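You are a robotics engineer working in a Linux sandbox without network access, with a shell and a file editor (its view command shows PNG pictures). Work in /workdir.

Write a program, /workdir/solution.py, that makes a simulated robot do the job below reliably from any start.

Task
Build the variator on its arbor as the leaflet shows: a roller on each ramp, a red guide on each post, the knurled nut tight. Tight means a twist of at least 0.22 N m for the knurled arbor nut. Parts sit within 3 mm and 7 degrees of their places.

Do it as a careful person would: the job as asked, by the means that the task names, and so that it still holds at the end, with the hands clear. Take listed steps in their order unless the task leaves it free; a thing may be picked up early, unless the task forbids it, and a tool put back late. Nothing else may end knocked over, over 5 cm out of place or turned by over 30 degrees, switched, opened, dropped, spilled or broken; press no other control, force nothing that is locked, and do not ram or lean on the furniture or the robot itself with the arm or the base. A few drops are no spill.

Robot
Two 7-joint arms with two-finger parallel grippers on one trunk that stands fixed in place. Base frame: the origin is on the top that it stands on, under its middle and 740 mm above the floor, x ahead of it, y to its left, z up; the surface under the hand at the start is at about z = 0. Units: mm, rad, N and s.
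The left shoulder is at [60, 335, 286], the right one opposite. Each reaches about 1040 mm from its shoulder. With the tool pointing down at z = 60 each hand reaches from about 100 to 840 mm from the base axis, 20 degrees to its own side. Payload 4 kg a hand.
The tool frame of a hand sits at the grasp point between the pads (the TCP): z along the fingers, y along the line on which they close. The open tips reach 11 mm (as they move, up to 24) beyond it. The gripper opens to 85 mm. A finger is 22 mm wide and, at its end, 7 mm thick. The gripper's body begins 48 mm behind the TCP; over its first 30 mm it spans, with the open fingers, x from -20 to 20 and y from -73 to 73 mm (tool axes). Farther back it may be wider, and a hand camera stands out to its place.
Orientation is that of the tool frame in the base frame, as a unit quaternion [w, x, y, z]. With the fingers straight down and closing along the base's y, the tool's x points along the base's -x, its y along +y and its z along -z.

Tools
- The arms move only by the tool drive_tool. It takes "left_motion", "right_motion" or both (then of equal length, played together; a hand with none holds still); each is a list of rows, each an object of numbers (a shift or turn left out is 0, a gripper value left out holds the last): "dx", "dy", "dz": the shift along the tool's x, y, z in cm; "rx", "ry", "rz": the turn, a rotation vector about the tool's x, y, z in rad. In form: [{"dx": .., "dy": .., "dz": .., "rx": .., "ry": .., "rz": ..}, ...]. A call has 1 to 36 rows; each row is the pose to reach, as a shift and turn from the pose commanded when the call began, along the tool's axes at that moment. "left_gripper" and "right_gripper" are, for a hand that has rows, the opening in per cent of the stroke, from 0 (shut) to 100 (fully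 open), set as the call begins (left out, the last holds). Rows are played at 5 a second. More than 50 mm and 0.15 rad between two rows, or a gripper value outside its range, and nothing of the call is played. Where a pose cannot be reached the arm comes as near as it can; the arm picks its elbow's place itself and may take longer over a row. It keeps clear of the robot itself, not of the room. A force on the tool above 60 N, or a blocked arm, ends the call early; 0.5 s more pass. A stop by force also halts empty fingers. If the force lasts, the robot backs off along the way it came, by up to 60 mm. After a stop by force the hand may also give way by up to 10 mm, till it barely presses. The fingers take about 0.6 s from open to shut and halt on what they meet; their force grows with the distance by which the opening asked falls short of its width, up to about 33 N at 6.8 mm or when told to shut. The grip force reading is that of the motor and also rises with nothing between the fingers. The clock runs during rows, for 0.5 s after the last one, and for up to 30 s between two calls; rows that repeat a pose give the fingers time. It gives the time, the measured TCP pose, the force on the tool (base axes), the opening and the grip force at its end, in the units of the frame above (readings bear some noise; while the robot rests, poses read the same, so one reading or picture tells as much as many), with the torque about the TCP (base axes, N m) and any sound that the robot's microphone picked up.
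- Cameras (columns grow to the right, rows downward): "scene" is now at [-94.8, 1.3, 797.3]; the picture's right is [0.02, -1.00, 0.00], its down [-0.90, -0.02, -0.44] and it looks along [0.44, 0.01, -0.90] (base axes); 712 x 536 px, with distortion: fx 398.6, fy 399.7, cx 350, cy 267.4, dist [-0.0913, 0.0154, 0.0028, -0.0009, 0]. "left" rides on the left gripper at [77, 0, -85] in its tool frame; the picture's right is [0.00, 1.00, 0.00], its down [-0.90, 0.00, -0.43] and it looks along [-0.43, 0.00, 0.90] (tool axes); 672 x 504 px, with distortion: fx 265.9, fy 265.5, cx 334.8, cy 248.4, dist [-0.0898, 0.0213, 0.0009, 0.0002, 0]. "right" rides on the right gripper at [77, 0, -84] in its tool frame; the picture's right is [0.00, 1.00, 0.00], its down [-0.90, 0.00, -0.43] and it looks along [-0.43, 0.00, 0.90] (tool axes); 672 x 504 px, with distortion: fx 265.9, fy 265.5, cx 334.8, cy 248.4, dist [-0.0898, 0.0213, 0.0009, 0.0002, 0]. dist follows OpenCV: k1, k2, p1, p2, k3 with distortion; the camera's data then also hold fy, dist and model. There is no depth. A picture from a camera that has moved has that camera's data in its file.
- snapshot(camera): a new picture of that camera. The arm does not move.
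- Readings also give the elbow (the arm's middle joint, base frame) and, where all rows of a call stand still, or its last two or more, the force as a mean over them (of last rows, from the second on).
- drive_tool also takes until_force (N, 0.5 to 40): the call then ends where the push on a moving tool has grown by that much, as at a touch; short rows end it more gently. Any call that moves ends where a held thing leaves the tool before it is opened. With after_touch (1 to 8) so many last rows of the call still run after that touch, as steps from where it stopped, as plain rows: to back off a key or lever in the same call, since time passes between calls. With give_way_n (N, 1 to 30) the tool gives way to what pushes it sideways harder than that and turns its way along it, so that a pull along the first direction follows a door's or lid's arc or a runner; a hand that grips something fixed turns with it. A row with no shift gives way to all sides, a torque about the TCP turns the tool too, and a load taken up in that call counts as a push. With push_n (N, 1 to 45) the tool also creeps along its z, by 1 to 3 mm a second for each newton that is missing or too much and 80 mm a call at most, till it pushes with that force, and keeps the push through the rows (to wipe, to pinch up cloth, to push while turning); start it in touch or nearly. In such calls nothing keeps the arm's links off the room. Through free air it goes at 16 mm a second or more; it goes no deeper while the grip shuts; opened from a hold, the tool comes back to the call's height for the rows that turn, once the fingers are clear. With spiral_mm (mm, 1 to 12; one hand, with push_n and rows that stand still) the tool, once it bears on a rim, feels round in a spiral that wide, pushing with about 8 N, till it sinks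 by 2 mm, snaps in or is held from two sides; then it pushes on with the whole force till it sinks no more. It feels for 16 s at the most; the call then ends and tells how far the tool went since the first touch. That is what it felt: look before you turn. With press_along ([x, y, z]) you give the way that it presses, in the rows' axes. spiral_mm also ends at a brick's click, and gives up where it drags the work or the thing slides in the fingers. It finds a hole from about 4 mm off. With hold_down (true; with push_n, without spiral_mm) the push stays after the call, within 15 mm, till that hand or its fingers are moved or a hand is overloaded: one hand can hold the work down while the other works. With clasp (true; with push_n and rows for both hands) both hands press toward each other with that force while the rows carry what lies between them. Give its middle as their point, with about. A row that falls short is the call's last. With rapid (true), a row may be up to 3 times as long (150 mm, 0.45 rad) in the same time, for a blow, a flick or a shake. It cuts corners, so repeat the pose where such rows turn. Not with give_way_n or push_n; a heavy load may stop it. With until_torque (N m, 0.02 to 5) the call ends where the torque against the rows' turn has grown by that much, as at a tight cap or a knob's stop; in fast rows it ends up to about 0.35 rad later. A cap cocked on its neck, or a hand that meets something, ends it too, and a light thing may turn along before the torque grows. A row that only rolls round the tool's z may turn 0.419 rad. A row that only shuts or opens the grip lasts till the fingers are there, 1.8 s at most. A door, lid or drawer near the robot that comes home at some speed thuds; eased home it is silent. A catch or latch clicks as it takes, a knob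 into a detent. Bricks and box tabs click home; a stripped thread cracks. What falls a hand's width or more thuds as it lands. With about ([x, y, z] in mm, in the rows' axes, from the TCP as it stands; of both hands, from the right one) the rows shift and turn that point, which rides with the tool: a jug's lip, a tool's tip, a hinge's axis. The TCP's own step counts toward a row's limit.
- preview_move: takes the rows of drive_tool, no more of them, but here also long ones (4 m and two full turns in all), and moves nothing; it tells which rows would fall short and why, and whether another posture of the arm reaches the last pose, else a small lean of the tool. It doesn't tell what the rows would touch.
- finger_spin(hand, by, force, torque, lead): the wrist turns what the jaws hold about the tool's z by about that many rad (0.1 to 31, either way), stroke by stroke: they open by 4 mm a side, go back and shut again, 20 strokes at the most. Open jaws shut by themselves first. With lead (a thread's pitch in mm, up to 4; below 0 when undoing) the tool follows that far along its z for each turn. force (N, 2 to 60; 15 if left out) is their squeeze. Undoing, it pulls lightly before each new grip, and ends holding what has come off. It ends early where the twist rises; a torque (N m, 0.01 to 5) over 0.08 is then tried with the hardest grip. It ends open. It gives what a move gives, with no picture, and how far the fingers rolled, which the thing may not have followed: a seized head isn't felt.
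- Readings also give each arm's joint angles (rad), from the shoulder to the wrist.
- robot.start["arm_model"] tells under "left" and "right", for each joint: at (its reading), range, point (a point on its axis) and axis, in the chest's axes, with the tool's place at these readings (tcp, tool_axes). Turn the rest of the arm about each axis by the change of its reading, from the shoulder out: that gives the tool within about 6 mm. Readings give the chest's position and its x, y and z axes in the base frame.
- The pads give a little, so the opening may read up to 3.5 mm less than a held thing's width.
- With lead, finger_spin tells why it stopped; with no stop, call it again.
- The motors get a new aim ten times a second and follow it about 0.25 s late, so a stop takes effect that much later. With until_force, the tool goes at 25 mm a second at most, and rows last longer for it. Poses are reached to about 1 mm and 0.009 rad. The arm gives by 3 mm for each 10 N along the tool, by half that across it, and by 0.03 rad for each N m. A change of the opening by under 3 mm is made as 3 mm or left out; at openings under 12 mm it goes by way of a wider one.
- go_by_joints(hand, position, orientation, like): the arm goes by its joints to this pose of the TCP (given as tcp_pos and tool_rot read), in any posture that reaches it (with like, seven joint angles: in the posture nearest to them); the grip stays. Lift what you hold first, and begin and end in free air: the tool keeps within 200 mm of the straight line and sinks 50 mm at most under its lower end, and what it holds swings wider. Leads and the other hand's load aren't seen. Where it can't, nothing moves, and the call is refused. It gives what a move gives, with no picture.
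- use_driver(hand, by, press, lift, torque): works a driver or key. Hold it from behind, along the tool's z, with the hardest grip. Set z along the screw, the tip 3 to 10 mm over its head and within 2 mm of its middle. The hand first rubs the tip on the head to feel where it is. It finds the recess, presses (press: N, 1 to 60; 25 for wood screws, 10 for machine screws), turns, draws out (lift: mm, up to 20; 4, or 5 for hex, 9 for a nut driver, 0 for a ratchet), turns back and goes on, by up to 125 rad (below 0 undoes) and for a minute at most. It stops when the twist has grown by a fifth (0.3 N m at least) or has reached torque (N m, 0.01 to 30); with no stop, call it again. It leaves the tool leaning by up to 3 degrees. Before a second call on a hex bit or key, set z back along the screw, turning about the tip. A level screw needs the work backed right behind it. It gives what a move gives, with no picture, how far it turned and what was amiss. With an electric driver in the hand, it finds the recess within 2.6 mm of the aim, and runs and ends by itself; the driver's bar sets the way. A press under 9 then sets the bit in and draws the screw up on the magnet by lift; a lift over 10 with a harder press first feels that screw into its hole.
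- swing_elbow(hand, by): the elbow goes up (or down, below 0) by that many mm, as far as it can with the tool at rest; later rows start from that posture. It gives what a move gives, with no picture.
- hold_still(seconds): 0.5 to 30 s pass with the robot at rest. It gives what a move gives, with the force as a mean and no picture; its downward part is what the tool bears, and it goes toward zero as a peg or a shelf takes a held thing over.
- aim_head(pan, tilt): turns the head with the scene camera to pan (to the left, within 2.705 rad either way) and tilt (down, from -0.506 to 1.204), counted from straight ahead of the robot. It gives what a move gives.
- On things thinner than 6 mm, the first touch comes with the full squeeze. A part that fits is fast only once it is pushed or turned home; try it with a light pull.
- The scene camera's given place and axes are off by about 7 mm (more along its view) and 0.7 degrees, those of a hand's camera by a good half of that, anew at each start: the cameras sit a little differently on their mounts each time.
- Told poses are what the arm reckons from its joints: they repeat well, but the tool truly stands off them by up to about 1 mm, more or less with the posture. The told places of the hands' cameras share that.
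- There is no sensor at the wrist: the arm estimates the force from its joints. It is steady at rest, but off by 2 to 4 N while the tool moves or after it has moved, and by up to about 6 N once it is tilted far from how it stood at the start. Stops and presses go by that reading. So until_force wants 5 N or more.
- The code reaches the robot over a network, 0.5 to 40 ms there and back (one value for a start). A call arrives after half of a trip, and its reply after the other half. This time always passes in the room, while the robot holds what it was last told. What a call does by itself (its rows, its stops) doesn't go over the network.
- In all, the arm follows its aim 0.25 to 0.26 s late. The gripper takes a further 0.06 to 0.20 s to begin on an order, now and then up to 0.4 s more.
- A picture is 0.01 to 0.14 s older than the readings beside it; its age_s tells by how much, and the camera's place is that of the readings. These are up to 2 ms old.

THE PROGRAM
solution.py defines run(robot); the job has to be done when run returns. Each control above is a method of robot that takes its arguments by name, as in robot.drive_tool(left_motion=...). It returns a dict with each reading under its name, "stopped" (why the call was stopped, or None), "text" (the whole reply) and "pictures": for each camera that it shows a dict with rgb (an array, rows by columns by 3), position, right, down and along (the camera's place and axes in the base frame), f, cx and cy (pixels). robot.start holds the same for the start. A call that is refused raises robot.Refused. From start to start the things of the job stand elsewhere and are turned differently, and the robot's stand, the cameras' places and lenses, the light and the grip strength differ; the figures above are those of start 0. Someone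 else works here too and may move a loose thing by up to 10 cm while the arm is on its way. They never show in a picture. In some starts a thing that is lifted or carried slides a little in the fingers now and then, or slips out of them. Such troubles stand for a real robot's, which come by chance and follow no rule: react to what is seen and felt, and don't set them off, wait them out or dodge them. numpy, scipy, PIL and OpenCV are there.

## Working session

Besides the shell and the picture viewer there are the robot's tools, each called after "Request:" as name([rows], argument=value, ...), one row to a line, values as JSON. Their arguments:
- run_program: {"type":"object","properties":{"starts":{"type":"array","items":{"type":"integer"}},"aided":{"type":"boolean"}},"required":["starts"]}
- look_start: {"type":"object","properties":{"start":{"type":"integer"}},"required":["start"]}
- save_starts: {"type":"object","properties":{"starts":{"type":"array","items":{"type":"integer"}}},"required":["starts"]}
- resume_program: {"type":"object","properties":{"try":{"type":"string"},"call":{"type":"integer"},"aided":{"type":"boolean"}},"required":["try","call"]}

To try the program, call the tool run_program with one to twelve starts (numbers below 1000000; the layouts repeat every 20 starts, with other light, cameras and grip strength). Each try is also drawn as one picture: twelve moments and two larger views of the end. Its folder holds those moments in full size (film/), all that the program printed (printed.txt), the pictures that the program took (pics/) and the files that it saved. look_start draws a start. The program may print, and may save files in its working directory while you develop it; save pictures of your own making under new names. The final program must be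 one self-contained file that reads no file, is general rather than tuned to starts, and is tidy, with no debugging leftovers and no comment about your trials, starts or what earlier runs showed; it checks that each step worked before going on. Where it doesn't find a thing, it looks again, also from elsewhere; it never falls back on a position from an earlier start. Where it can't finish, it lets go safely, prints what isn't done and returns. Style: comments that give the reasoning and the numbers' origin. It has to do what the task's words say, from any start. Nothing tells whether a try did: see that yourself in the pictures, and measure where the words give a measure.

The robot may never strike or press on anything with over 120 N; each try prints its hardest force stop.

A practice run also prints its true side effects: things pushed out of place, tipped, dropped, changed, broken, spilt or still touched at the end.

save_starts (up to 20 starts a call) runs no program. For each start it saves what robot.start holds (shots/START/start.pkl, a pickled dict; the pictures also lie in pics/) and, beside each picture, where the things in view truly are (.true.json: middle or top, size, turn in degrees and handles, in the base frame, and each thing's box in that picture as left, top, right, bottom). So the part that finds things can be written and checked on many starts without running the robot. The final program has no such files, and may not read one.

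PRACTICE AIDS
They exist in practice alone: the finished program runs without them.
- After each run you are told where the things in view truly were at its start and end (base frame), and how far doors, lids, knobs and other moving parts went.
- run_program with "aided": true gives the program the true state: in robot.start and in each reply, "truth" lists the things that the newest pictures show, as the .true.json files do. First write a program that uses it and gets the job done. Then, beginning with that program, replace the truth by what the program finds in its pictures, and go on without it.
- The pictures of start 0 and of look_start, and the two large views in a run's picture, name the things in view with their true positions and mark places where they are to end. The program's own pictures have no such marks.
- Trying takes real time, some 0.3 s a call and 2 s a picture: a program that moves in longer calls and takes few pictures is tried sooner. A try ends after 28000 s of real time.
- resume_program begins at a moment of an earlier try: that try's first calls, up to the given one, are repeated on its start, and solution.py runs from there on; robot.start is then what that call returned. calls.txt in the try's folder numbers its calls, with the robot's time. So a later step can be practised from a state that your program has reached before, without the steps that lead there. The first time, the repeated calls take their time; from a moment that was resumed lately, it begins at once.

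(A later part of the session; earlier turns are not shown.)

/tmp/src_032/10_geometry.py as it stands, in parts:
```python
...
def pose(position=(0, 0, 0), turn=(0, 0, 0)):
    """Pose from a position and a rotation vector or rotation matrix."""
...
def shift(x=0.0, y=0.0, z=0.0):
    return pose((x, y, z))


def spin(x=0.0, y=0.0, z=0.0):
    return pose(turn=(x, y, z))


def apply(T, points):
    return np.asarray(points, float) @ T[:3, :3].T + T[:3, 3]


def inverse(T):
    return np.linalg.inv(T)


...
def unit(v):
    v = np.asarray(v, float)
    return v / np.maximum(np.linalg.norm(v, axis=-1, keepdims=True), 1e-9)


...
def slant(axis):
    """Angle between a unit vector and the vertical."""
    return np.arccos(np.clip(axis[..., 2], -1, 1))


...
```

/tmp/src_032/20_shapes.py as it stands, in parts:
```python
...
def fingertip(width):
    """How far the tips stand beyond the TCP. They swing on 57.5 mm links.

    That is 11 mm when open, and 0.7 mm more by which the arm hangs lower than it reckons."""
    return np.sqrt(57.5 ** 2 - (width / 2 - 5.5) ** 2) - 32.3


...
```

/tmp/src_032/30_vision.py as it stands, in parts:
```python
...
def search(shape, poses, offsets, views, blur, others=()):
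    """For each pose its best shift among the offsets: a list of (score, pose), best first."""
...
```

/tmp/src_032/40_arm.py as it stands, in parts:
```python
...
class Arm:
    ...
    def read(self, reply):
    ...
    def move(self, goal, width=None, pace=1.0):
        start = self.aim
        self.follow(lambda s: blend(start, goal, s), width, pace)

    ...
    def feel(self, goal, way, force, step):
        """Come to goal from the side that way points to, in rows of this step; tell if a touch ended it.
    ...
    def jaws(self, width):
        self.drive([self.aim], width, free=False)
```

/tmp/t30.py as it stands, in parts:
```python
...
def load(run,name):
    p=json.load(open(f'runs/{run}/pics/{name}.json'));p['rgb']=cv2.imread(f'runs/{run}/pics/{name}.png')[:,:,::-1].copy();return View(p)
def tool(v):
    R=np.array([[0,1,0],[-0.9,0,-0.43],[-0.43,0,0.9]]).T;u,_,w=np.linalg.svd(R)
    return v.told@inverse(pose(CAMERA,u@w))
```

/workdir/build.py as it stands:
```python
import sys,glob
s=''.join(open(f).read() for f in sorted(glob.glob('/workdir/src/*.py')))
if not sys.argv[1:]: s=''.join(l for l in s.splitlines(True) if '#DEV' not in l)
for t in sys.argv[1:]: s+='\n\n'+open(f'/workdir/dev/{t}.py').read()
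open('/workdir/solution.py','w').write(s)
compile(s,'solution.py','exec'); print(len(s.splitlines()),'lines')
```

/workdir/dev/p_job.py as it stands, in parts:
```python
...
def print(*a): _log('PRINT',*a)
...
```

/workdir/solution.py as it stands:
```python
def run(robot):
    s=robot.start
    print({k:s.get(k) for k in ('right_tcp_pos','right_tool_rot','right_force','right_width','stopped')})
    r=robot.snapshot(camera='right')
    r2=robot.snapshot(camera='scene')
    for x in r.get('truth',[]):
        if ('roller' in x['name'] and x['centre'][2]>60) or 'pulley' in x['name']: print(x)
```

View /workdir/pics/a.png

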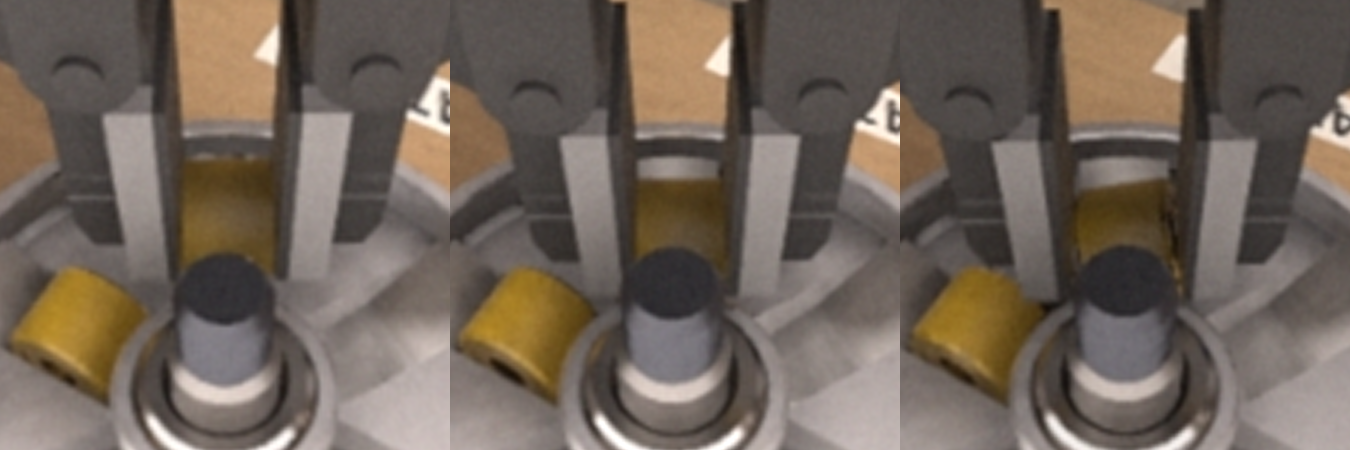

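```bash
cd /workdir; cat > /tmp/t42.py <<'E'
import glob,re,numpy as np
rows=[]
for f in sorted(glob.glob('runs/0[12-3]*/log.txt')):
    if int(f.split('/')[1][:3])<18: continue
    kind=None;rise=None;held=None;cur=None
    for l in open(f):
        m=re.search(r'FOUND (\w+)',l)
        if m:
            if cur is not None and kind=='roller':
                t=re.search(r'\[([^\]]*)\] tilt (\d+)',l[l.index('FOUND'):]); cur.append((float(t[1].split()[2]),int(t[2])))
            kind=m[1];cur=None
        m=re.search(r'held true-est \[([^\]]*)\]',l)
        if m: held=float(m[1].split()[2])
        m=re.search(r'put (\w+) .* rise ([\d.]+)',l)
        if m: rise=float(m[2]) if m[1]=='seat' else None
        m=re.search(r' down (\w+) \[([^\]]*)\] \[([^\]]*)\]',l)
        if m and kind=='roller' and rise is not None:
            cur=[f.split('/')[1],rise,float(m[2].split()[2]),float(m[3].split()[2]),held];rows.append(cur)
print(len(rows))
from collections import Counter
print(Counter(r[1] for r in rows))
import matplotlib; matplotlib.use('Agg')
E
python - <<'E'
exec(open('/tmp/t42.py').read().replace("import matplotlib; matplotlib.use('Agg')",""))
A=np.array([r[1:4] for r in rows])
H,xe,ye=np.histogram2d(A[:,1],A[:,2],[np.arange(-2.5,6,0.5),np.arange(-3,16,1)])
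print('      ',' '.join('%3d'%y for y in ye[:-1]))
for x,h in zip(xe,H): print('%5.1f '%x,' '.join('%3d'%v if v else '  .' for v in h))
h=np.array([r[4] for r in rows if r[4] is not None]);print('held z',len(h),np.percentile(h,[0,1,5,25,50,75,95,99,100]))
for r in rows:
    if len(r)>5 and (r[3]>3 or abs(r[5][0]-77.3)>1.5 or abs(r[5][1]-90)>6): print(r)
E
```

```text
423
Counter({5.25: 219, 4.5: 183, 6.0: 14, 3.75: 7})
        -3  -2  -1   0   1   2   3   4   5   6   7   8   9  10  11  12  13  14
 -2.5    .   .   .   .   .   .   .   .   .   .   .   .   .   .   .   .   .   .
 -2.0    .   .   .   1   1   .   .   .   .   .   .   .   .   .   .   .   .   .
 -1.5    .   .   5   7  13   4   3   .   .   .   .   .   .   .   .   .   .   .
 -1.0    .   1  23  42  42  33  16   9   1   .   .   .   .   .   .   .   .   .
 -0.5    .   1   5  18  17  17  14   5   5   .   .   .   .   .   .   .   .   .
  0.0    .   .   .   1   .   3   .   .   .   .   .   .   .   .   .   .   .   .
  0.5    .   .   .   .   .   .   1   .   .   .   .   .   .   .   .   .   .   .
  1.0    .   .   .   .   .   .   .   .   .   1   5   3   3   .   .   .   .   .
  1.5    .   .   .   .   .   .   .   .   1   1   3   7   3   2   .   .   .   .
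  2.0    .   .   .   .   .   1   2   .   5   6   6  12   9   3   3   2   .   .
  2.5    .   .   .   1   .   .   .   1   3   1   8   5   4   9   6   .   .   .
  3.0    .   .   .   1   2   2   1   .   .   .   2   2   1   2   2   1   .   .
  3.5    .   .   .   .   1   .   .   .   .   1   .   .   .   1   .   .   .   .
  4.0    .   .   .   .   .   .   .   .   .   .   .   .   .   .   .   .   .   .
  4.5    .   .   .   .   .   .   .   .   .   .   .   .   .   .   .   .   .   .
  5.0    .   .   .   .   .   .   .   .   .   .   .   .   .   .   .   .   .   .
held z 423 [-3.     -1.4046 -0.739  -0.36   -0.1     0.16    0.61    1.147   1.73  ]
['020_start9', 4.5, -0.29, 3.4, -0.31, (77.3, 90)]
['020_start9', 4.5, -0.86, 3.4, -0.0, (77.3, 90)]
['020_start9', 5.25, -0.82, 5.4, 0.19, (77.3, 90)]
['020_start9', 4.5, -0.41, 5.0, -0.02, (77.18, 90)]
['022_start14', 5.25, -0.87, 3.4, 0.31, (77.3, 90)]
['022_start17', 6.0, -1.04, 3.1, 0.19, (77.2, 90)]
['022_start17', 5.25, -0.48, 3.3, 0.3, (77.3, 90)]
['022_start18', 4.5, -0.23, 5.0, -0.49, (77.3, 90)]
['022_start18', 5.25, -0.29, 3.6, -0.38, (77.3, 90)]
['022_start18', 4.5, -0.45, 3.3, 0.7, (77.3, 90)]
['022_start18', 4.5, -0.12, 4.0, 0.2, (77.3, 90)]
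['022_start6', 4.5, -0.58, 3.6, -0.4, (77.3, 90)]
['022_start6', 4.5, -0.92, 3.1, -0.72, (77.3, 90)]
['022_start7', 4.5, -0.62, 4.5, 0.49, (77.3, 90)]
['023_start10', 5.25, -0.33, 2.8, 0.13, (75.35, 90)]
['023_start10', 5.25, -0.37, 3.7, 1.18, (77.3, 90)]
['023_start10', 5.25, -0.83, 3.1, 0.25, (77.3, 90)]
['023_start10', 5.25, -0.69, 1.1, -0.1, (75.3, 90)]
['023_start13', 3.75, -0.21, 3.2, 0.05, (77.3, 90)]
['023_start15', 5.25, -0.77, 4.8, 0.79, (77.3, 90)]
['023_start15', 5.25, -0.73, 3.2, -0.19, (77.3, 90)]
['023_start15', 4.5, -0.29, 3.4, -0.4, (77.3, 90)]
['023_start17', 4.5, -0.59, 3.9, -0.68, (77.3, 90)]
['023_start17', 5.25, -0.92, 3.7, -0.19, (77.3, 90)]
['023_start17', 5.25, -0.79, 3.7, -0.57, (77.3, 90)]
['023_start4', 4.5, -0.04, 3.4, 0.4, (77.3, 90)]
['023_start6', 4.5, -0.75, 4.0, 0.19, (77.3, 90)]
['023_start6', 4.5, -0.57, 3.6, -0.01, (77.3, 90)]
['023_start6', 5.25, -1.2, 3.8, 0.4, (77.3, 90)]
['023_start7', 4.5, -0.6, 3.5, 0.03, (77.3, 90)]
['024_start108', 4.5, -0.4, 3.4, -1.0, (77.19, 90)]
['024_start111', 5.25, -0.41, 3.5, -0.03, (77.2, 90)]
['025_start101', 5.25, -0.84, 3.2, -0.13, (77.3, 90)]
['025_start101', 5.25, -0.75, 4.3, -0.1, (77.3, 90)]
['025_start101', 5.25, -0.65, 3.7, -0.41, (79.61, 90)]
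['025_start109', 3.75, -0.96, 0.8, 0.29, (75.33, 90)]
['025_start114', 4.5, -0.26, 3.3, -0.36, (77.3, 90)]
['025_start114', 5.25, -0.94, 4.8, -0.31, (77.3, 90)]
['025_start114', 4.5, -0.82, 4.7, 0.3, (77.3, 90)]
['027_start120', 4.5, -0.38, 4.6, 0.0, (77.3, 90)]
['027_start120', 4.5, -0.61, 4.3, -0.31, (77.3, 90)]
['027_start120', 4.5, -0.33, 5.5, -0.59, (77.3, 90)]
['027_start120', 5.25, -0.05, 5.8, -0.91, (77.3, 90)]
['027_start120', 5.25, -0.52, 3.7, 0.09, (77.3, 90)]
['027_start123', 5.25, 2.61, 11.6, -0.23, (21.0, 90)]
['027_start123', 5.25, 1.33, 9.7, 0.01, (9.0, 90)]
['027_start123', 5.25, -0.08, 5.3, -0.41, (77.3, 90)]
['027_start125', 4.5, -0.24, 4.5, -0.1, (77.3, 90)]
['027_start125', 4.5, -0.19, 4.4, -0.08, (77.3, 90)]
['027_start125', 4.5, -0.41, 4.4, -0.57, (77.3, 90)]
['027_start125', 5.25, -0.64, 4.2, -0.49, (77.3, 90)]
['027_start135', 4.5, -0.8, 3.4, -0.43, (77.3, 90)]
['027_start137', 4.5, -0.19, 3.5, 0.11, (77.3, 90)]
['027_start137', 5.25, -0.7, 4.7, -2.19, (77.3, 90)]
['027_start137', 4.5, -0.05, 3.7, -0.49, (77.3, 90)]
```

```bash
cd /workdir; cat src/60_finding.py; cat > /tmp/t43.py <<'E'
exec(open('/tmp/t30.py').read())
for n in '235_right 243_right 272_right 280_right'.split():
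    T=tool(load('032_start238',n)); print(n,T[:3,3],'lean %.2f'%slant(-T[:3,2]), 'tips',apply(T,(0,0,fingertip(14))),T[:3,0])
for r in('033','034'):
    n=sorted(glob.glob(f'runs/{r}_start238/pics/*right.png'))[-1].split('/')[-1][:-4]
    T=tool(load(r+'_start238',n)); print(n,T[:3,3])
E
python /tmp/t43.py
```

```text
# ---------------------------------------------------------------- finding parts

PEG = 8.0       # some parts are laid out on pegs this high
SEEN = 0.27     # true parts match by 0.35 to 0.8, other things by under 0.2


def right_colour(kind, T, views, others):
    """Whether a part of this kind at this pose has its colour in the views, and no other."""
    core, values = apply(T, 0.6 * kind.cloud), [np.zeros((1, 2))]
    for view in views:
        pixels = view.project(core[view.sees(core, others)])[None]
        if pixels.size:
            values.append(np.stack([sample(view.colour(name), pixels)[0] for name in ("red", "yellow")], 1))
    red, yellow = np.vstack(values).mean(0)
    # Bare brass mirrors its surroundings, so the spacer does not look yellow from every side.
    return (red > 0.4) == (kind is GUIDE) and (kind is SPACER or (yellow > 0.4) == (kind is ROLLER))


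def in_plain_view(shape, T, views, others):
    """Whether the views take in enough of a thing's edges to tell if it is at this pose."""
    return sum(len(visible_edges(shape, T, view, others)[0]) for view in views) > 120


def identify(bench, part, poses, views, reach, rise):
    """The best pose of a part in the views, near one of poses: up to reach beside, rise above or below.

    Gives (match, pose)."""
    kind, others = part.kind, bench.solids(part)
    spot = poses[0][:3, 3]
    pixel = min(np.linalg.norm(view.eye - spot) / view.focal[0] for view in views)      # in mm
    step = max(2 * pixel, reach / 8)
    offsets = grid(steps(reach, step), steps(reach, step), steps(rise, 1.5 * step))
    around = spot + grid(*[steps(1, 0.5)] * 3) * (kind.radius + reach)
    blocking = [(shape, T) for shape, T in others if any(
        shape.hides(apply(inverse(T), around), apply(inverse(T), view.eye), 5).any() for view in views)]
    best = 0.0, None
    for _, T in search(kind.shape, poses, offsets, views, round(0.6 * step / pixel, 1), blocking)[:6]:
        T = search(kind.shape, [T], grid(*[steps(step, step / 2)] * 3), views, 0.8, blocking)[0][1]
        T = fit(kind.shape, T, views, (2, 2, 2, 0.1, 0.1, 0.1), 3.0, blocking)
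        score = match(kind.shape, T, views, blocking)
        # A part seldom leans, so it is taken to lie flat unless that fits clearly worse.
        up = min((T[:3, :3] @ rest[2, :3] for rest in kind.rests), key=slant)
        if kind.round and slant(T[:3, 2]) > 2.5:
            up = -T[:3, 2]
        elif kind.round and abs(T[2, 2]) < 0.3:
            up = unit(UP - T[:3, 2] * T[2, 2])
        if slant(up) < 0.3:
            flat = pose(T[:3, 3], pose(turn=unit(np.cross(up, UP)) * slant(up))[:3, :3] @ T[:3, :3])
            flat = fit(kind.shape, flat, views, (2, 2, 2, 0, 0, 0.1), 2.0, blocking)
            # What it lies on, the floor or a peg, gives its height better than the pictures do.
            gap = apply(flat, kind.cloud)[:, 2].min() - bench.floor(flat[None, :3, 3])[0]
            for rest in (0, PEG):
                if abs(gap - rest) < 1.8:
                    flat = fit(kind.shape, shift(z=rest - gap) @ flat, views, (2, 2, 0, 0, 0, 0.1), 2.0, blocking)
            flat_score = match(kind.shape, flat, views, blocking)
            if flat_score > (0.95 if slant(up) > 0.12 else 0.8) * score:
                score, T = max(score, flat_score) + 0.01, flat
        # It can neither sink into other things nor float higher than a peg. What shows under a seat
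        # is the part below: the pulley's rim and hub look much like the plate's.
        sunk = apart(T, bench.arbor) < 10 and T[2, 3] < STACK.get(kind, 0) - 3
        if (score > best[0] and not sunk and -2.5 < bench.room(apply(T, kind.cloud), bench.floors + others) < PEG + 2.5
                and right_colour(kind, T, views, blocking)):
            best = score, kind.tidy(T)
    return best


def seen_beside(bench, shape, T, view):
    """The level shift by which a view shows the arbor or the pulley off its known pose.

    Between arms and postures that is up to 3 mm, as far as from one rim to the next; hence the search."""
    others, near = [thing for thing in bench.solids() if thing[0] not in (shape, CLEATS)], steps(4.5, 0.75)
    close, searched = (fit(shape, S, [view], (1, 1, 0, 0, 0, 0.01), 3, others)
                       for S in (T, search(shape, [T], grid(near, near, [0]), [view], 0.8, others)[0][1]))
    # The two edges of a bevel fit about equally well, so only a clear gain counts.
    gain = match(shape, searched, [view], others) - match(shape, close, [view], others)
    return pose(((searched if gain > 0.08 else close) - T)[:3, 3])


def track_stack(bench, views, newcomer=None):
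    """Measure the fitted pulley and plate anew: they turn freely, and take other parts along."""
    if not bench.of(PULLEY)[0].fitted:
        return
    stacked = [part for part in bench.parts if part.fitted or part is newcomer]
    riders = [part for part in stacked if part.kind in (PULLEY, ROLLER, PLATE, GUIDE)]
    # A post's edges alone can be mixed up with those of its notch, so all riders are first turned as one.
    turns = steps(0.3, 0.01)
    about = [bench.arbor @ spin(z=turn) @ inverse(bench.arbor) for turn in turns]
    votes = np.zeros(len(turns))
    for part, view in product(riders, views):
        points, _, normals = visible_edges(part.kind.shape, part.pose, view, bench.solids(part))
        pixels = view.project(np.array([apply(T, points) for T in about]))
        # Only edges that a turn carries across themselves have a say; the rims do not.
        telling = np.abs((unit(pixels[len(turns) // 2 + 1] - pixels[len(turns) // 2]) * normals).sum(1)) > 0.5
        if telling.any():
            votes += agreement(view, pixels[:, telling], normals[telling], 0.8).sum(1)
    votes *= 1 - np.abs(turns)          # in doubt, the smaller turn
    moved = about[votes.argmax()]
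    _log('  turn %.1f' % np.degrees(turns[votes.argmax()]))  #DEV
    for part in riders:
        part.pose = moved @ part.pose
    for kind, carried in ((PULLEY, (BOSS, PULLEY, ROLLER)), (PLATE, (PLATE, GUIDE))):
        part = bench.of(kind)[0]
        if part.fitted:
            T = fit(kind.shape, part.pose, views, (0.5, 0.5, 0, 0, 0, 0.02), 2.5, bench.solids(part))
            _log('  ' + kind.name, T[:3, 3] - part.pose[:3, 3], '%.1f -> %.1f deg' % (np.degrees(heading(part.pose[:3, 0])), np.degrees(heading(T[:3, 0]))), _truth(kind, T))  #DEV
            moved = T @ inverse(part.pose)
            for other in stacked:
                if other.kind in carried:
                    other.pose = moved @ other.pose


class Survey:
    """Views from above, laid together as maps of the bench: of clutter, of red and of yellow."""

    CELL = 3.0

    def __init__(self, bench, views):
        self.bench, self.views = bench, views
        self.screens = bench.screens + [(part.kind.shape, part.pose) for part in bench.parts if part.fitted]
        xs, ys = np.arange(0, 800, self.CELL), steps(720, self.CELL)
        self.ground = grid(xs, ys, [0]).reshape(len(xs), len(ys), 3)
        self.ground[..., 2] = bench.floor(self.ground)
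        points = self.ground + 10 * UP                  # about the height of a small part's middle
        self.maps = {name: np.zeros(points.shape[:2]) for name in (None, "red", "yellow")}
        weights, self.cover = np.full(points.shape[:2], 1e-3), np.zeros(points.shape[:2])
        for view in views:
            pixels, distance = view.project(points), np.linalg.norm(points - view.eye, axis=2)
            seen = view.within(pixels) & (distance < 620)
            seen[seen] = view.sees(points[seen], self.screens)
            seen = cv2.erode(seen.astype(np.uint8), np.ones((3, 3)))
            # Near views count most: they are sharper and look down more steeply.
            weight = seen * (300 / distance) ** 4
            weights += weight
            self.cover += seen
            for name, total in self.maps.items():
                total += weight * sample(view.colour(name) if name else view.clutter(), pixels)
        for total in self.maps.values():
            total /= weights

    def likely_spots(self, part, spacing):
        """Where the maps hint at this part, apart from the known ones; the likeliest first."""
        kind = part.kind
        level = cv2.GaussianBlur(self.maps[kind.colour], (0, 0), 0.45 * kind.radius / self.CELL)
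        # Peaks count most, but their flanks too: beside the label or the arbor a part makes no peak of its own.
        merit = level * (1 + 2 * (level == maximum_filter(level, 5)))
        merit *= (level > (0.15 if kind.count > 1 else 0.07)) & (self.cover >= 2)

        def rule_out(point, radius):
            merit[np.linalg.norm(self.ground[..., :2] - point[:2], axis=2) < radius] = 0

        for other in self.bench.parts:
            if other is not part and other.pose is not None and (not other.fitted or other.kind is kind):
                rule_out(other.pose[:3, 3], other.kind.radius)
        while merit.any():
            spot = self.ground[np.unravel_index(merit.argmax(), merit.shape)].copy()
            rule_out(spot, spacing)
            yield spot

    def sightings(self, part):
        """Where the views may show this part: (match, pose), best first."""
        kind, bench, found = part.kind, self.bench, []
        wanted = sum(other is part or other.pose is None for other in bench.of(kind))
        reach = 9 if kind.colour else max(18, 0.6 * kind.radius)
        for tried, spot in enumerate(self.likely_spots(part, 1.2 * reach)):
            # The search ends early once enough plain matches have stood up to some rivals.
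            plain = sum(score > 1.3 * SEEN for score, _ in found) >= wanted
            if tried >= (50 if not plain else 3 if kind.radius > 30 else 10):
                break
            around = spot + grid(steps(12, 12), steps(12, 12), [12])
            views = [view for view in self.views if view.sees(around, self.screens).mean() > 0.7]
            views = sorted(views, key=lambda view: np.linalg.norm(view.eye - spot))[:4]
            if len(views) >= 2:
                # At the board's edge it may lie on the table or the board; on that, also on a peg.
                spot[2] = 10 if spot[2] < 20 else spot[2] + 5
                poses = [kind.lying(turn, spot) for turn in kind.turns(kind.round and not kind.colour)]
                score, T = identify(bench, part, poses, views, reach, 11)
                if score > 0.6 * SEEN:
                    # Neighbouring spots may lead to the same thing; its best match counts.
                    rivals = [result for result in found if apart(T, result[1]) < 8]
                    found = [result for result in found if apart(T, result[1]) >= 8]
                    found.append(max(rivals + [(score, T)], key=lambda result: result[0]))
        return sorted(found, key=lambda result: -result[0])

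    @cached_property
    def bare_spots(self):
        """Level places on the table or the board where nothing was seen, at least 55 mm apart."""
        size = np.ones((23, 23))                        # 69 mm: a small part and the fingers round it
        x, y, height = self.ground.transpose(2, 0, 1)
        bare = (cv2.dilate(height, size) == cv2.erode(height, size)) & (height < 20) & (self.cover >= 2)
        # Well inside the table's edges, also if someone should shift the part from there.
        bare &= (x > 100) & (x < self.bench.leaflet[0, 3]) & (np.abs(y) < 520)
        clutter = np.where(bare, cv2.dilate(self.maps[None], size), 1)[::3, ::3].ravel()
        chosen = []
        for spot in self.ground[::3, ::3].reshape(-1, 3)[np.argsort(clutter)[:(clutter < 0.16).sum()]]:
            if not chosen or np.linalg.norm(chosen - spot, axis=1).min() > 55:
                chosen.append(spot)
        return chosen


# The views from above: bearing from an arm's foot (toward its own side), distance, and lean of the tool.
# The camera looks back toward the robot; leaning makes it look straight down, and so farther out.
SURVEY_ROUNDS = [[(-1.2, 300, 0), (-0.72, 430, 0), (-0.35, 300, 0), (0.05, 430, 0), (0.55, 320, 0)],
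                 [(-1.3, 390, 0), (-0.95, 500, -0.3), (-0.55, 350, 0), (-0.25, 470, -0.4), (0.15, 320, 0),
                  (0.35, 480, -0.4), (1.0, 380, 0)]]


class Finder:
    """Looks for parts: first where they are thought to be, then round there, then everywhere."""

    def __init__(self, bench):
        self.bench = bench
        self.survey = None
        self.rounds = 0

    def overview(self, arm):
        views = []
        for bearing, distance, lean in SURVEY_ROUNDS[self.rounds % 2]:
            point = apply(pose(arm.shoulder * (1, 1, 0), (0, 0, arm.side * bearing)), (distance, 0, 220))
            try:
                self.bench.travel(arm, arm.facing(point, lean=(0, lean)), 85)
            except Miss:
                continue
            views.append(arm.look())
        return views

    def take_stock(self, views):
        """Find all loose parts anew. The plainest kinds go first, and so rule out their places.

        From afar the small steel parts can pass for each other, so of those the best match takes a place."""
        self.survey, self.rounds = Survey(self.bench, views), self.rounds + 1
        loose = [part for part in self.bench.parts if not part.fitted]
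        for part in loose:
            part.pose = None
        for kinds in ([PULLEY], [PLATE], [GUIDE], [SPACER], [ROLLER], [WASHER, NUT, BOSS]):
            missing, taken = {kind: [part for part in loose if part.kind is kind] for kind in kinds}, []
            found = [(*sighting, kind) for kind, parts in missing.items() if parts
                     for sighting in self.survey.sightings(parts[0])]
            for score, T, kind in sorted(found, key=lambda sighting: -sighting[0]):
                least = SEEN * (0.6 if kind is GUIDE else 1)        # nothing else is so red, so a poor match will do
                if missing[kind] and score > least and all(apart(T, other) > kind.radius for other in taken):
                    missing[kind].pop().pose = T
                    taken.append(T)

    def close_ups(self, point, part, scale=1.0):
        """Three views of a point from different sides, by whichever arm gets there best."""
        bench, options = self.bench, []
        around, solids = point + grid(*[steps(8, 8)] * 2, [4]), bench.solids(part)
        for arm, roll, lean, far in product(bench.arms, steps(2.1, 0.7), ((0, 0), (0, 0.35), (0, 0.7), (0, -0.3)),
                                            (65, 95, 130)):
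            T = arm.facing(point, roll, lean)
            poses = np.array([T @ shift(-x, -y * scale, -far * scale) for x, y in ((25, 55), (75, 0), (25, -55))])
            cost = (arm.strain(poses).max() + (arm is not bench.active) + far / 40 + 1.5 * abs(lean[1])
                    + 0.15 * abs(roll - arm.posture[5]) + min(arm.strain(T[None])[0], 1.5))
            if cost < np.inf:
                options.append((cost, arm, poses))
        rated = []
        for cost, arm, poses in sorted(options, key=lambda option: option[0]):
            if len(rated) < 12 and all(bench.freedom(arm, T, 85) > 14 for T in poses):
                hidden = np.mean([np.any([shape.hides(apply(inverse(S), around), apply(inverse(S) @ T, CAMERA), -1)
                                          for shape, S in solids], axis=0) for T in poses])
                rated.append((cost + 4 * hidden, arm, poses))
        for _, arm, poses in sorted(rated, key=lambda option: option[0])[:4]:
            views = []
            try:
                for T in sorted((poses, poses[::-1]), key=lambda order: apart(order[0], arm.aim))[0]:
                    bench.travel(arm, T, 85)
                    views.append(arm.look())
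                return views
            except Miss:
                continue
        raise Miss(f"no view of the {part.kind.name}")

    def recheck(self, views):
        """Rollers and guides lie loose in their seats; one that the views miss there has to be looked for."""
        bench = self.bench
        for part in bench.of(GUIDE if bench.of(PLATE)[0].fitted else ROLLER):
            shape, others = part.kind.shape, bench.solids(part)
            if part.fitted and in_plain_view(shape, part.pose, views, others):
                T = fit(shape, part.pose, views, (0.7, 0.7, 0.7, 0.02, 0.02, 0.02), 3, others)
                _log('     re %.2f' % match(part.kind.shape, T, views, others), (T - part.pose)[:3, 3])  #DEV
                part.fitted = match(shape, T, views, others) > SEEN

    def confirm(self, part, *guesses):
        """Look closely for a part near some poses; note where it is, and tell whether it was there."""
        bench, kind = self.bench, part.kind
        views = self.close_ups(np.mean([apply(T, kind.middle) for T in guesses], axis=0), part)
        at_arbor = apart(guesses[0], bench.arbor) < 60
        if at_arbor:
            # Half a millimetre of error between steep views makes two in height, so each is set true to the arbor.
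            for view in views:
                view.pose = inverse(seen_beside(bench, ARBOR, bench.arbor, view)) @ view.pose
            track_stack(bench, views, part if part.pose is guesses[0] else None)
        best = SEEN * (1.6 if kind.plain else 1), None
        for thorough, T in product((False, True), guesses):
            poses = [T] + [pose(apply(T, kind.middle)) @ turn @ pose(-kind.middle) for turn in kind.turns(thorough)]
            found = identify(bench, part, poses, views, 14 if thorough else 6, 8 if thorough else 4)
            best = max(best, found, key=lambda result: result[0])
            # A fair match that is much as expected needs no search through all turns.
            if best[0] > 1.6 * SEEN and differ(nearest_twin(kind, best[1], T), best[1])[1] < 0.2:
                break
        part.pose = best[1]
        part.match = best[0]  #DEV
        if at_arbor and part.pose is not None:
            self.recheck(views)
        return part.pose is not None

    def confirm_any(self, part, sightings):
        """Look closely at one sighting after another. A false one may lie where no camera gets to."""
        for _, T in sightings:
            with suppress(Miss):
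                if self.confirm(part, T):
                    return True
        return False

    def on_shaft(self, part):
        """A ring that falls over the arbor may slide down to its seat, or hang on the way."""
        kind = part.kind
        if kind not in STACK:
            return False
        seat, foot = STACK[kind], kind.cloud[:, 2].min()
        heights = np.arange(seat, max(SHOULDER - foot, seat + 8) + 8, 15)
        return self.confirm(part, *(self.bench.arbor @ shift(z=height) for height in heights))

    def locate(self, part):
        """Make sure of a part's pose, wherever it has got to."""
        last = part.pose
        if last is not None:
            if self.confirm(part, last) or (apart(last, self.bench.arbor) < 70 and self.on_shaft(part)):
                return
            print(f"The {part.kind.name} is not where it was; looking round there.")
            nearby = Survey(self.bench, self.close_ups(last[:3, 3], part, 2.2))
            if self.confirm_any(part, nearby.sightings(part)[:2]):
                return
        print(f"Looking for the {part.kind.name} all over the bench.")
        arms = sorted(self.bench.arms, key=lambda arm: arm is not self.bench.active)
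        self.take_stock([view for arm in arms for view in self.overview(arm)])
        part.pose = None
        if not (self.confirm_any(part, self.survey.sightings(part)[:4]) or self.on_shaft(part)):
            raise Miss(f"the {part.kind.name} was not found")
235_right [ 254.77 -138.17   79.44] lean 0.26 tips [ 254.76 -144.62   55.1 ] [-0.02  0.97 -0.26]
243_right [358.97  67.33 162.75] lean 0.00 tips [359.05  67.25 137.57] [ 0.  1. -0.]
272_right [ 309.52 -146.55   81.66] lean 0.00 tips [ 309.54 -146.5    56.48] [0. 1. 0.]
280_right [339.66  78.37 164.49] lean 0.01 tips [339.79  78.35 139.31] [0.87 0.5  0.  ]
289_right [340.25  78.98 117.15]
291_right [339.59  79.07 111.48]
```

```bash
cd /workdir; cat src/50_bench.py | sed -n 1,140p; cat > dev/p_scoop.py <<'E'
def _show(robot,tag):
    r=robot.snapshot(camera='right'); L=r.get('truth',[])
    _print(tag,[(x['name'][-6:],x['centre'],x['yaw'],x['tilt']) for x in L if ('roller' in x['name'] and x['centre'][2]>60) or 'pulley' in x['name']])
def _run(robot):
    arm=Arm(robot,'right')
    P=pose((359.6,90.2,0),(0,0,np.radians(-150)))   # pocket axes
    _show(robot,'start')
    for side,z,slope,length in _TRIES:
        way=side*P[:3,1]
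        base=pose(apply(P,(25.5,0,z+fingertip(0))),arm.tcp[:3,:3])
        t0=pose(-way*(7+(91.2-z)+3))@base
        arm.move(shift(z=25)@t0,0,pace=0.3); arm.jaws(0)
        arm.feel(t0,UP,8,3)
        d=unit(way+slope*UP)
        s=arm.feel(pose(d*length)@t0,-d,8,1.0)
        _show(robot,f'pushed {s} {arm.force}')
        arm.move(shift(z=35)@arm.aim,pace=0.2)
        _show(robot,'after')
E
python build.py rec p_job p_scoop >/dev/null; echo "_TRIES=[(-1,87.3,0.45,20)]" >> solution.py
```

```text
# ---------------------------------------------------------------- the bench

class Part:
    def __init__(self, kind):
        self.kind = kind
        self.pose = None        # where it was last seen or put
        self.fitted = False     # seen in its seat
        self.tight = False      # the nut only: its twist has been felt
        self.staged = 0         # times that it was set down to be gripped anew
        self.shoved = []        # the ways it was pushed for want of room


class Bench:
    """What is known of the work place, and the ways of the arms through it."""

    def __init__(self, robot):
        self.arms = [Arm(robot, name) for name in ("left", "right")]
        self.active = None      # the arm that is not parked
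        self.parts = [Part(kind) for kind in ORDER for _ in range(kind.count)]
        # The robot's trunk and the arms' feet.
        self.body = [(Shape().tube(0, 55, 0, 800), np.eye(4))]
        self.body += [(Shape().tube(0, 48, 0, 340), pose([*arm.shoulder[:2], 0])) for arm in self.arms]
        self.arbor = self.board = self.leaflet = None
        self.snags = []         # tool poses at which a grip failed, as on a peg or chock, which are not modelled

    def of(self, kind):
        return [part for part in self.parts if part.kind is kind]

    @property
    def floors(self):
        return [(TABLE, np.eye(4))] + [(BOARD, self.board), (BASE, self.arbor)] * (self.board is not None)

    @property
    def screens(self):
        """The tall things that no part can lie on."""
        if self.leaflet is None:
            return self.body
        return self.body + [(LEAFLET, self.leaflet), (WALL, pose(self.leaflet[:3, 3], self.board[:3, :3]))]

    def solids(self, but=None):
        """(shape, pose) of all that stands on the table or the board, but for one part."""
        things = [(ARBOR, self.arbor), (CLEATS, self.arbor)]
        things += [(part.kind.shape, part.pose) for part in self.parts if part is not but]
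        return self.screens + [thing for thing in things if thing[1] is not None]

    def floor(self, points):
        """Height of what a part would lie on there: table, board, arbor base, pulley or plate."""
        heights = np.zeros(points.shape[:-1])
        for (low, high, _), T in ((BOARD.boxes[0], self.board), (BASE.boxes[0], self.arbor)):
            p = apply(inverse(T), points)[..., :2]
            heights[((p > low[:2]) & (p < high[:2])).all(-1)] = high[2]
        for part, top in zip(self.of(PULLEY) + self.of(PLATE), (11.3, 3.5)):
            if part.fitted:
                heights[np.linalg.norm(points[..., :2] - part.pose[:2, 3], axis=-1) < 48] = part.pose[2, 3] + top
        return heights

    def room(self, points, solids, least=30.0):
        """Least distance of the points from these solids, as far as it is under least."""
        for shape, T in solids:
            own = apply(inverse(T), points)
            low, high = shape.bounds
            near = own[((own > low - least) & (own < high + least)).all(1)]
            if len(near):
                least = min(least, shape.gap(near).min())
        return least

    def freedom(self, arm, T, width):
        """Room round the hand at a pose, and round what it holds."""
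        points = hand_points(int(round(width)))
        if arm.load:
            points = np.vstack([points, apply(inverse(arm.grip), arm.load.kind.cloud)])
        return self.room(apply(T, points), self.floors + self.solids(arm.load))

    def passable(self, arm, poses, width):
        """Whether the hand keeps clear all along a close row of poses.

        The arm lags and cuts corners, so it keeps 18 mm off things. Near the ends it has to do with less."""
        ends = np.maximum([self.freedom(arm, T, width) for T in poses[[0, -1]]], 1)
        ways = np.linalg.norm(poses[:, None, :3, 3] - poses[[0, -1], :3, 3], axis=2)
        needs = np.minimum((0.8 * ends + 0.15 * ways).min(1), 18)
        tested, room = poses[0], ends[0]
        for T, need in zip(poses, needs):
            # The next test is due once the hand's corners, some 120 mm out, have used up half of their room.
            if np.dot(differ(tested, T), (1, 120)) > room / 2:
                tested, room = T, self.freedom(arm, T, width)
                if room < need:
                    return False
        return True

    def route(self, arm, goal, width):
        """The lowest arch from the arm's pose to goal that is in reach and clear, or None."""
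        a, b = arm.posture, arm.polar(goal)
        # An arm that stands beyond a limit may go on from there, and a wound wrist may unwind.
        limits = np.maximum(arm.stretch(arm.aim[None]), 1) + 0.05
        limits[3] += abs(a[5]) > 2.4
        # An arch may also draw the wrist toward 450 mm from the foot, away from the leaflet and the trunk.
        for rise, draw in sorted(grid([0, 25, 60, 110, 170], [0, 0.5, 1]), key=lambda arch: arch @ (1, 45)):
            def path(s):
                values = a + (b - a) * s * s * (3 - 2 * s)
                values[1:3] += np.sin(PI * s) * np.array([draw * (450 - values[1]), rise])
                return arm.unpolar(values)
            poses = np.array([path(s) for s in np.linspace(0, 1, 101)])
            if (arm.stretch(poses) < limits).all() and self.passable(arm, poses, width) and arm.allowed(poses[5::5]):
                return path
        return None

    def travel(self, arm, goal, width=None):
        """Take an arm to goal; one arm works at a time, so the other is parked first."""
        if self.active not in (None, arm):
            self.park(self.active)
        self.active, widest = arm, max(arm.width, width or 0)
        path = self.route(arm, goal, widest)
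        if path is None:
            # No single arch does it, so the way is split at an easy pose high above the bench.
            bearing, _, _, _, _, roll = (arm.posture + arm.polar(goal)) / 2
            path = self.route(arm, arm.unpolar((bearing, 420, 200, 0, 0, roll)), widest)
            if path is not None:
                arm.follow(path)
                path = self.route(arm, goal, widest)
        if path is None:
            arm.barred.append(goal)
            raise Miss(f"no clear way for the {arm.name} arm")
        arm.follow(path, width)

    def park(self, arm):
        """Out to its own side, where it is clear of the work and out of the pictures."""
        self.travel(arm, arm.facing(arm.shoulder + (170, arm.side * 250, 0)))
        self.active = None


# ---------------------------------------------------------------- the arbor and the cameras

def blobs(mask, least=4):
    """Middles of a mask's patches in pixels, the largest first."""
    _, _, stats, middles = cv2.connectedComponentsWithStats(mask.astype(np.uint8))
    return [middles[k] for k in np.argsort(-stats[:, 4]) if k and stats[k, 4] >= least]
```

Request:
resume_program(try="032_start238", call=261, aided=true)

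```text
start 238: the program ran to its end; ended at 313 s after 8 calls; force stops 0; side effects: none; picture: runs/036_start238/film.png
truly, at the start (base frame, mm): brass spacer middle [265.0, 230.0, 23.0], turned -90.0 degrees; drive boss middle [240.0, 90.0, 29.0], turned -53.0 degrees; variator pulley middle [395.0, 280.0, 33.0], turned -90.0 degrees; roller weight middle [255.0, -40.0, 21.0], turned -90.0 degrees; roller weight middle [255.0, -95.0, 21.0], turned -90.0 degrees; roller weight middle [255.0, -150.0, 21.0], turned -90.0 degrees; roller weight middle [310.0, -40.0, 21.0], turned -90.0 degrees; roller weight middle [310.0, -95.0, 21.0], turned -90.0 degrees; roller weight middle [310.0, -150.0, 21.0], turned -90.0 degrees; ramp plate middle [415.0, -80.0, 26.0], turned -90.0 degrees; slide guide middle [196.0, -223.0, 9.0], turned -18.0 degrees; slide guide middle [440.0, -233.0, 21.0], turned 171.0 degrees; slide guide middle [487.0, -190.0, 21.0], turned 111.0 degrees; arbor washer middle [435.0, -185.0, 22.0], turned -90.0 degrees; knurled arbor nut middle [222.0, 393.0, 20.0], turned 58.0 degrees; variator arbor middle [360.0, 90.0, 63.0], turned -90.0 degrees
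truly, at the end (base frame, mm): drive boss middle [360.0, 90.0, 74.0], turned -57.0 degrees; variator pulley middle [359.0, 90.0, 78.0], turned -90.0 degrees; roller weight middle [255.0, -40.0, 21.0], turned -90.0 degrees; roller weight middle [255.0, -95.0, 21.0], turned -90.0 degrees; roller weight middle [359.0, 65.0, 77.0], turned -90.0 degrees; roller weight middle [310.0, -40.0, 21.0], turned -90.0 degrees; roller weight middle [310.0, -95.0, 21.0], turned -90.0 degrees; roller weight middle [337.0, 76.0, 80.0], turned -153.0 degrees; ramp plate middle [415.0, -80.0, 26.0], turned -90.0 degrees; slide guide middle [196.0, -223.0, 9.0], turned -18.0 degrees; slide guide middle [440.0, -233.0, 21.0], turned 171.0 degrees; slide guide middle [487.0, -190.0, 21.0], turned 111.0 degrees; arbor washer middle [435.0, -185.0, 22.0], turned -90.0 degrees; knurled arbor nut middle [222.0, 393.0, 20.0], turned 58.0 degrees; variator arbor middle [360.0, 90.0, 63.0], turned -90.0 degrees; variator parts board middle [350.0, 90.0, 13.0], turned -90.0 degrees
start [('pulley', [359.0, 90.0, 78.0], -90.0, 0), ('weight', [359.0, 65.0, 77.0], -90.0, 90), ('weight', [337.0, 76.0, 80.0], -153.0, 41)]
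pushed False [ 0.3 -0.6  0.1] [('pulley', [359.0, 90.0, 78.0], -90.0, 0), ('weight', [359.0, 65.0, 77.0], -90.0, 90), ('weight', [337.0, 76.0, 80.0], -153.0, 41)]
after [('pulley', [359.0, 90.0, 78.0], -90.0, 0), ('weight', [359.0, 65.0, 77.0], -90.0, 90), ('weight', [337.0, 76.0, 80.0], -153.0, 41)]
calls 8 real 23 s cpu 1 s
```

```bash
cd /workdir; cat > dev/p_scoop.py <<'E'
def _show(robot,tag):
    r=robot.snapshot(camera='right'); L=r.get('truth',[])
    p=[x for x in L if 'pulley' in x['name']][0]
    R=sorted([x for x in L if 'roller' in x['name'] and x['centre'][2]>60],key=lambda x:x['centre'][0])
    P=pose((359.4,90.2,0),(0,0,np.radians(p['yaw']-60)))
    x=R[0]
    _print(tag,'pulley',p['yaw'],'roller',apply(inverse(P),x['centre']).round(1),'yaw',x['yaw']-p['yaw']+60,'tilt',x['tilt'],x['foot_top_z'])
    return P,x
def _run(robot):
    arm=Arm(robot,'right'); R0=spin(z=np.radians(150))@arm.tcp
    P,x=_show(robot,'start')
    for side,z,slope,length in _TRIES:
        _print('TRY',side,z,slope,length)
        way=side*P[:3,1]
        base=pose(apply(P,(27.5,0,z+fingertip(0))),(P@R0)[:3,:3])
        t0=pose(-way*(7+(91.2-z)+1.5))@base
        arm.move(shift(z=25)@t0,0,pace=0.3); arm.jaws(0)
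        arm.feel(t0,UP,8,3)
        d=unit(way+slope*UP)
        for k in range(1,6):
            s=arm.feel(pose(d*length*k/5)@t0,-d,8,1.0)
            _show(robot,f'  {apply(inverse(P),apply(arm.tcp,(0,0,fingertip(0)))+7*way)[1:].round(1)} {arm.force[2]}')
        arm.move(shift(z=35)@arm.aim,pace=0.2)
        P,x=_show(robot,'after')
        if not 30<x['tilt']<55: break
E
python build.py rec p_job p_scoop >/dev/null; echo "_TRIES=[(-1,86.6,0.35,20),(-1,86.6,0.2,18),(1,85,0.35,20)]" >> solution.py
```

```text
(no output)
```

Request:
resume_program(try="032_start238", call=261, aided=true)

```text
start 238: the program ran to its end; ended at 343 s after 46 calls; force stops 0; side effects: none; picture: runs/037_start238/film.png
truly, at the start (base frame, mm): brass spacer middle [265.0, 230.0, 23.0], turned -90.0 degrees; drive boss middle [240.0, 90.0, 29.0], turned -53.0 degrees; variator pulley middle [395.0, 280.0, 33.0], turned -90.0 degrees; roller weight middle [255.0, -40.0, 21.0], turned -90.0 degrees; roller weight middle [255.0, -95.0, 21.0], turned -90.0 degrees; roller weight middle [255.0, -150.0, 21.0], turned -90.0 degrees; roller weight middle [310.0, -40.0, 21.0], turned -90.0 degrees; roller weight middle [310.0, -95.0, 21.0], turned -90.0 degrees; roller weight middle [310.0, -150.0, 21.0], turned -90.0 degrees; ramp plate middle [415.0, -80.0, 26.0], turned -90.0 degrees; slide guide middle [196.0, -223.0, 9.0], turned -18.0 degrees; slide guide middle [440.0, -233.0, 21.0], turned 171.0 degrees; slide guide middle [487.0, -190.0, 21.0], turned 111.0 degrees; arbor washer middle [435.0, -185.0, 22.0], turned -90.0 degrees; knurled arbor nut middle [222.0, 393.0, 20.0], turned 58.0 degrees; variator arbor middle [360.0, 90.0, 63.0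], turned -90.0 degrees
truly, at the end (base frame, mm): drive boss middle [361.0, 90.0, 74.0], turned -53.0 degrees; variator pulley middle [361.0, 90.0, 78.0], turned -106.0 degrees; roller weight middle [255.0, -40.0, 21.0], turned -90.0 degrees; roller weight middle [255.0, -95.0, 21.0], turned -90.0 degrees; roller weight middle [354.0, 66.0, 77.0], turned -105.0 degrees; roller weight middle [310.0, -40.0, 21.0], turned -90.0 degrees; roller weight middle [310.0, -95.0, 21.0], turned -90.0 degrees; roller weight middle [337.0, 83.0, 80.0], turned -112.0 degrees; ramp plate middle [415.0, -80.0, 26.0], turned -90.0 degrees; slide guide middle [196.0, -223.0, 9.0], turned -18.0 degrees; slide guide middle [440.0, -233.0, 21.0], turned 171.0 degrees; slide guide middle [487.0, -190.0, 21.0], turned 111.0 degrees; arbor washer middle [435.0, -185.0, 22.0], turned -90.0 degrees; knurled arbor nut middle [222.0, 393.0, 20.0], turned 58.0 degrees; variator arbor middle [360.0, 90.0, 63.0], turned -90.0 degrees; variator parts board middle [350.0, 90.0, 13.0], turned -90.0 degrees
start pulley -90.0 roller [26.5  1.1 80. ] yaw -3.0 tilt 41 [68.0, 91.0]
TRY -1 86.6 0.35 20
  [ 1.8 88.5] 0.3 pulley -90.0 roller [26.5  1.1 80. ] yaw -4.0 tilt 48 [68.0, 92.0]
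  [-1.1 88.8] 0.6 pulley -95.0 roller [26.4  1.2 82. ] yaw -4.0 tilt 14 [72.0, 91.0]
  [-5.6 90.7] -0.5 pulley -77.0 roller [27.3  0.8 80. ] yaw 10.0 tilt 31 [68.0, 91.0]
  [-8.8 91.5] 0.0 pulley -78.0 roller [27.3  1.3 80. ] yaw 11.0 tilt 34 [68.0, 92.0]
  [-12.8  93.8] 0.2 pulley -83.0 roller [25.2  1.3 80. ] yaw 20.0 tilt 42 [66.0, 93.0]
after pulley -83.0 roller [25.2  1.3 80. ] yaw 21.0 tilt 42 [66.0, 93.0]
TRY -1 86.6 0.2 18
  [ 2.7 87.5] 1.7 pulley -83.0 roller [25.2  1.3 80. ] yaw 19.0 tilt 44 [66.0, 93.0]
  [-1.3 88.6] 2.8 pulley -89.0 roller [24.3  0.8 80. ] yaw 22.0 tilt 48 [67.0, 94.0]
  [-4.4 88.9] 2.8 pulley -95.0 roller [24.1  1.1 80. ] yaw 22.0 tilt 48 [67.0, 93.0]
  [-7.5 89.3] 2.8 pulley -100.0 roller [25.1  0.6 80. ] yaw 22.0 tilt 51 [67.0, 94.0]
  [-12.2  90.6] 3.8 pulley -105.0 roller [25.2 -0.3 82. ] yaw 21.0 tilt 60 [69.0, 94.0]
after pulley -105.0 roller [25.4  0.6 80. ] yaw 17.0 tilt 41 [67.0, 93.0]
TRY 1 85 0.35 20
  [-8.  96.2] 2.3 pulley -105.0 roller [23.5  1.2 79. ] yaw 28.0 tilt 41 [66.0, 93.0]
  [-8.6 95.7] 2.1 pulley -105.0 roller [24.5  0.9 79. ] yaw 32.0 tilt 41 [66.0, 93.0]
  [-8.9 95.6] 1.4 pulley -105.0 roller [24.5  0.9 79. ] yaw 36.0 tilt 41 [66.0, 93.0]
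  [-9.3 95.6] 1.5 pulley -106.0 roller [24.4  1.3 79. ] yaw 42.0 tilt 42 [66.0, 93.0]
  [-9.9 95.7] 2.1 pulley -106.0 roller [24.4  1.3 79. ] yaw 48.0 tilt 41 [66.0, 93.0]
after pulley -106.0 roller [23.5  1.6 80. ] yaw 54.0 tilt 41 [66.0, 93.0]
calls 46 real 123 s cpu 1 s
```

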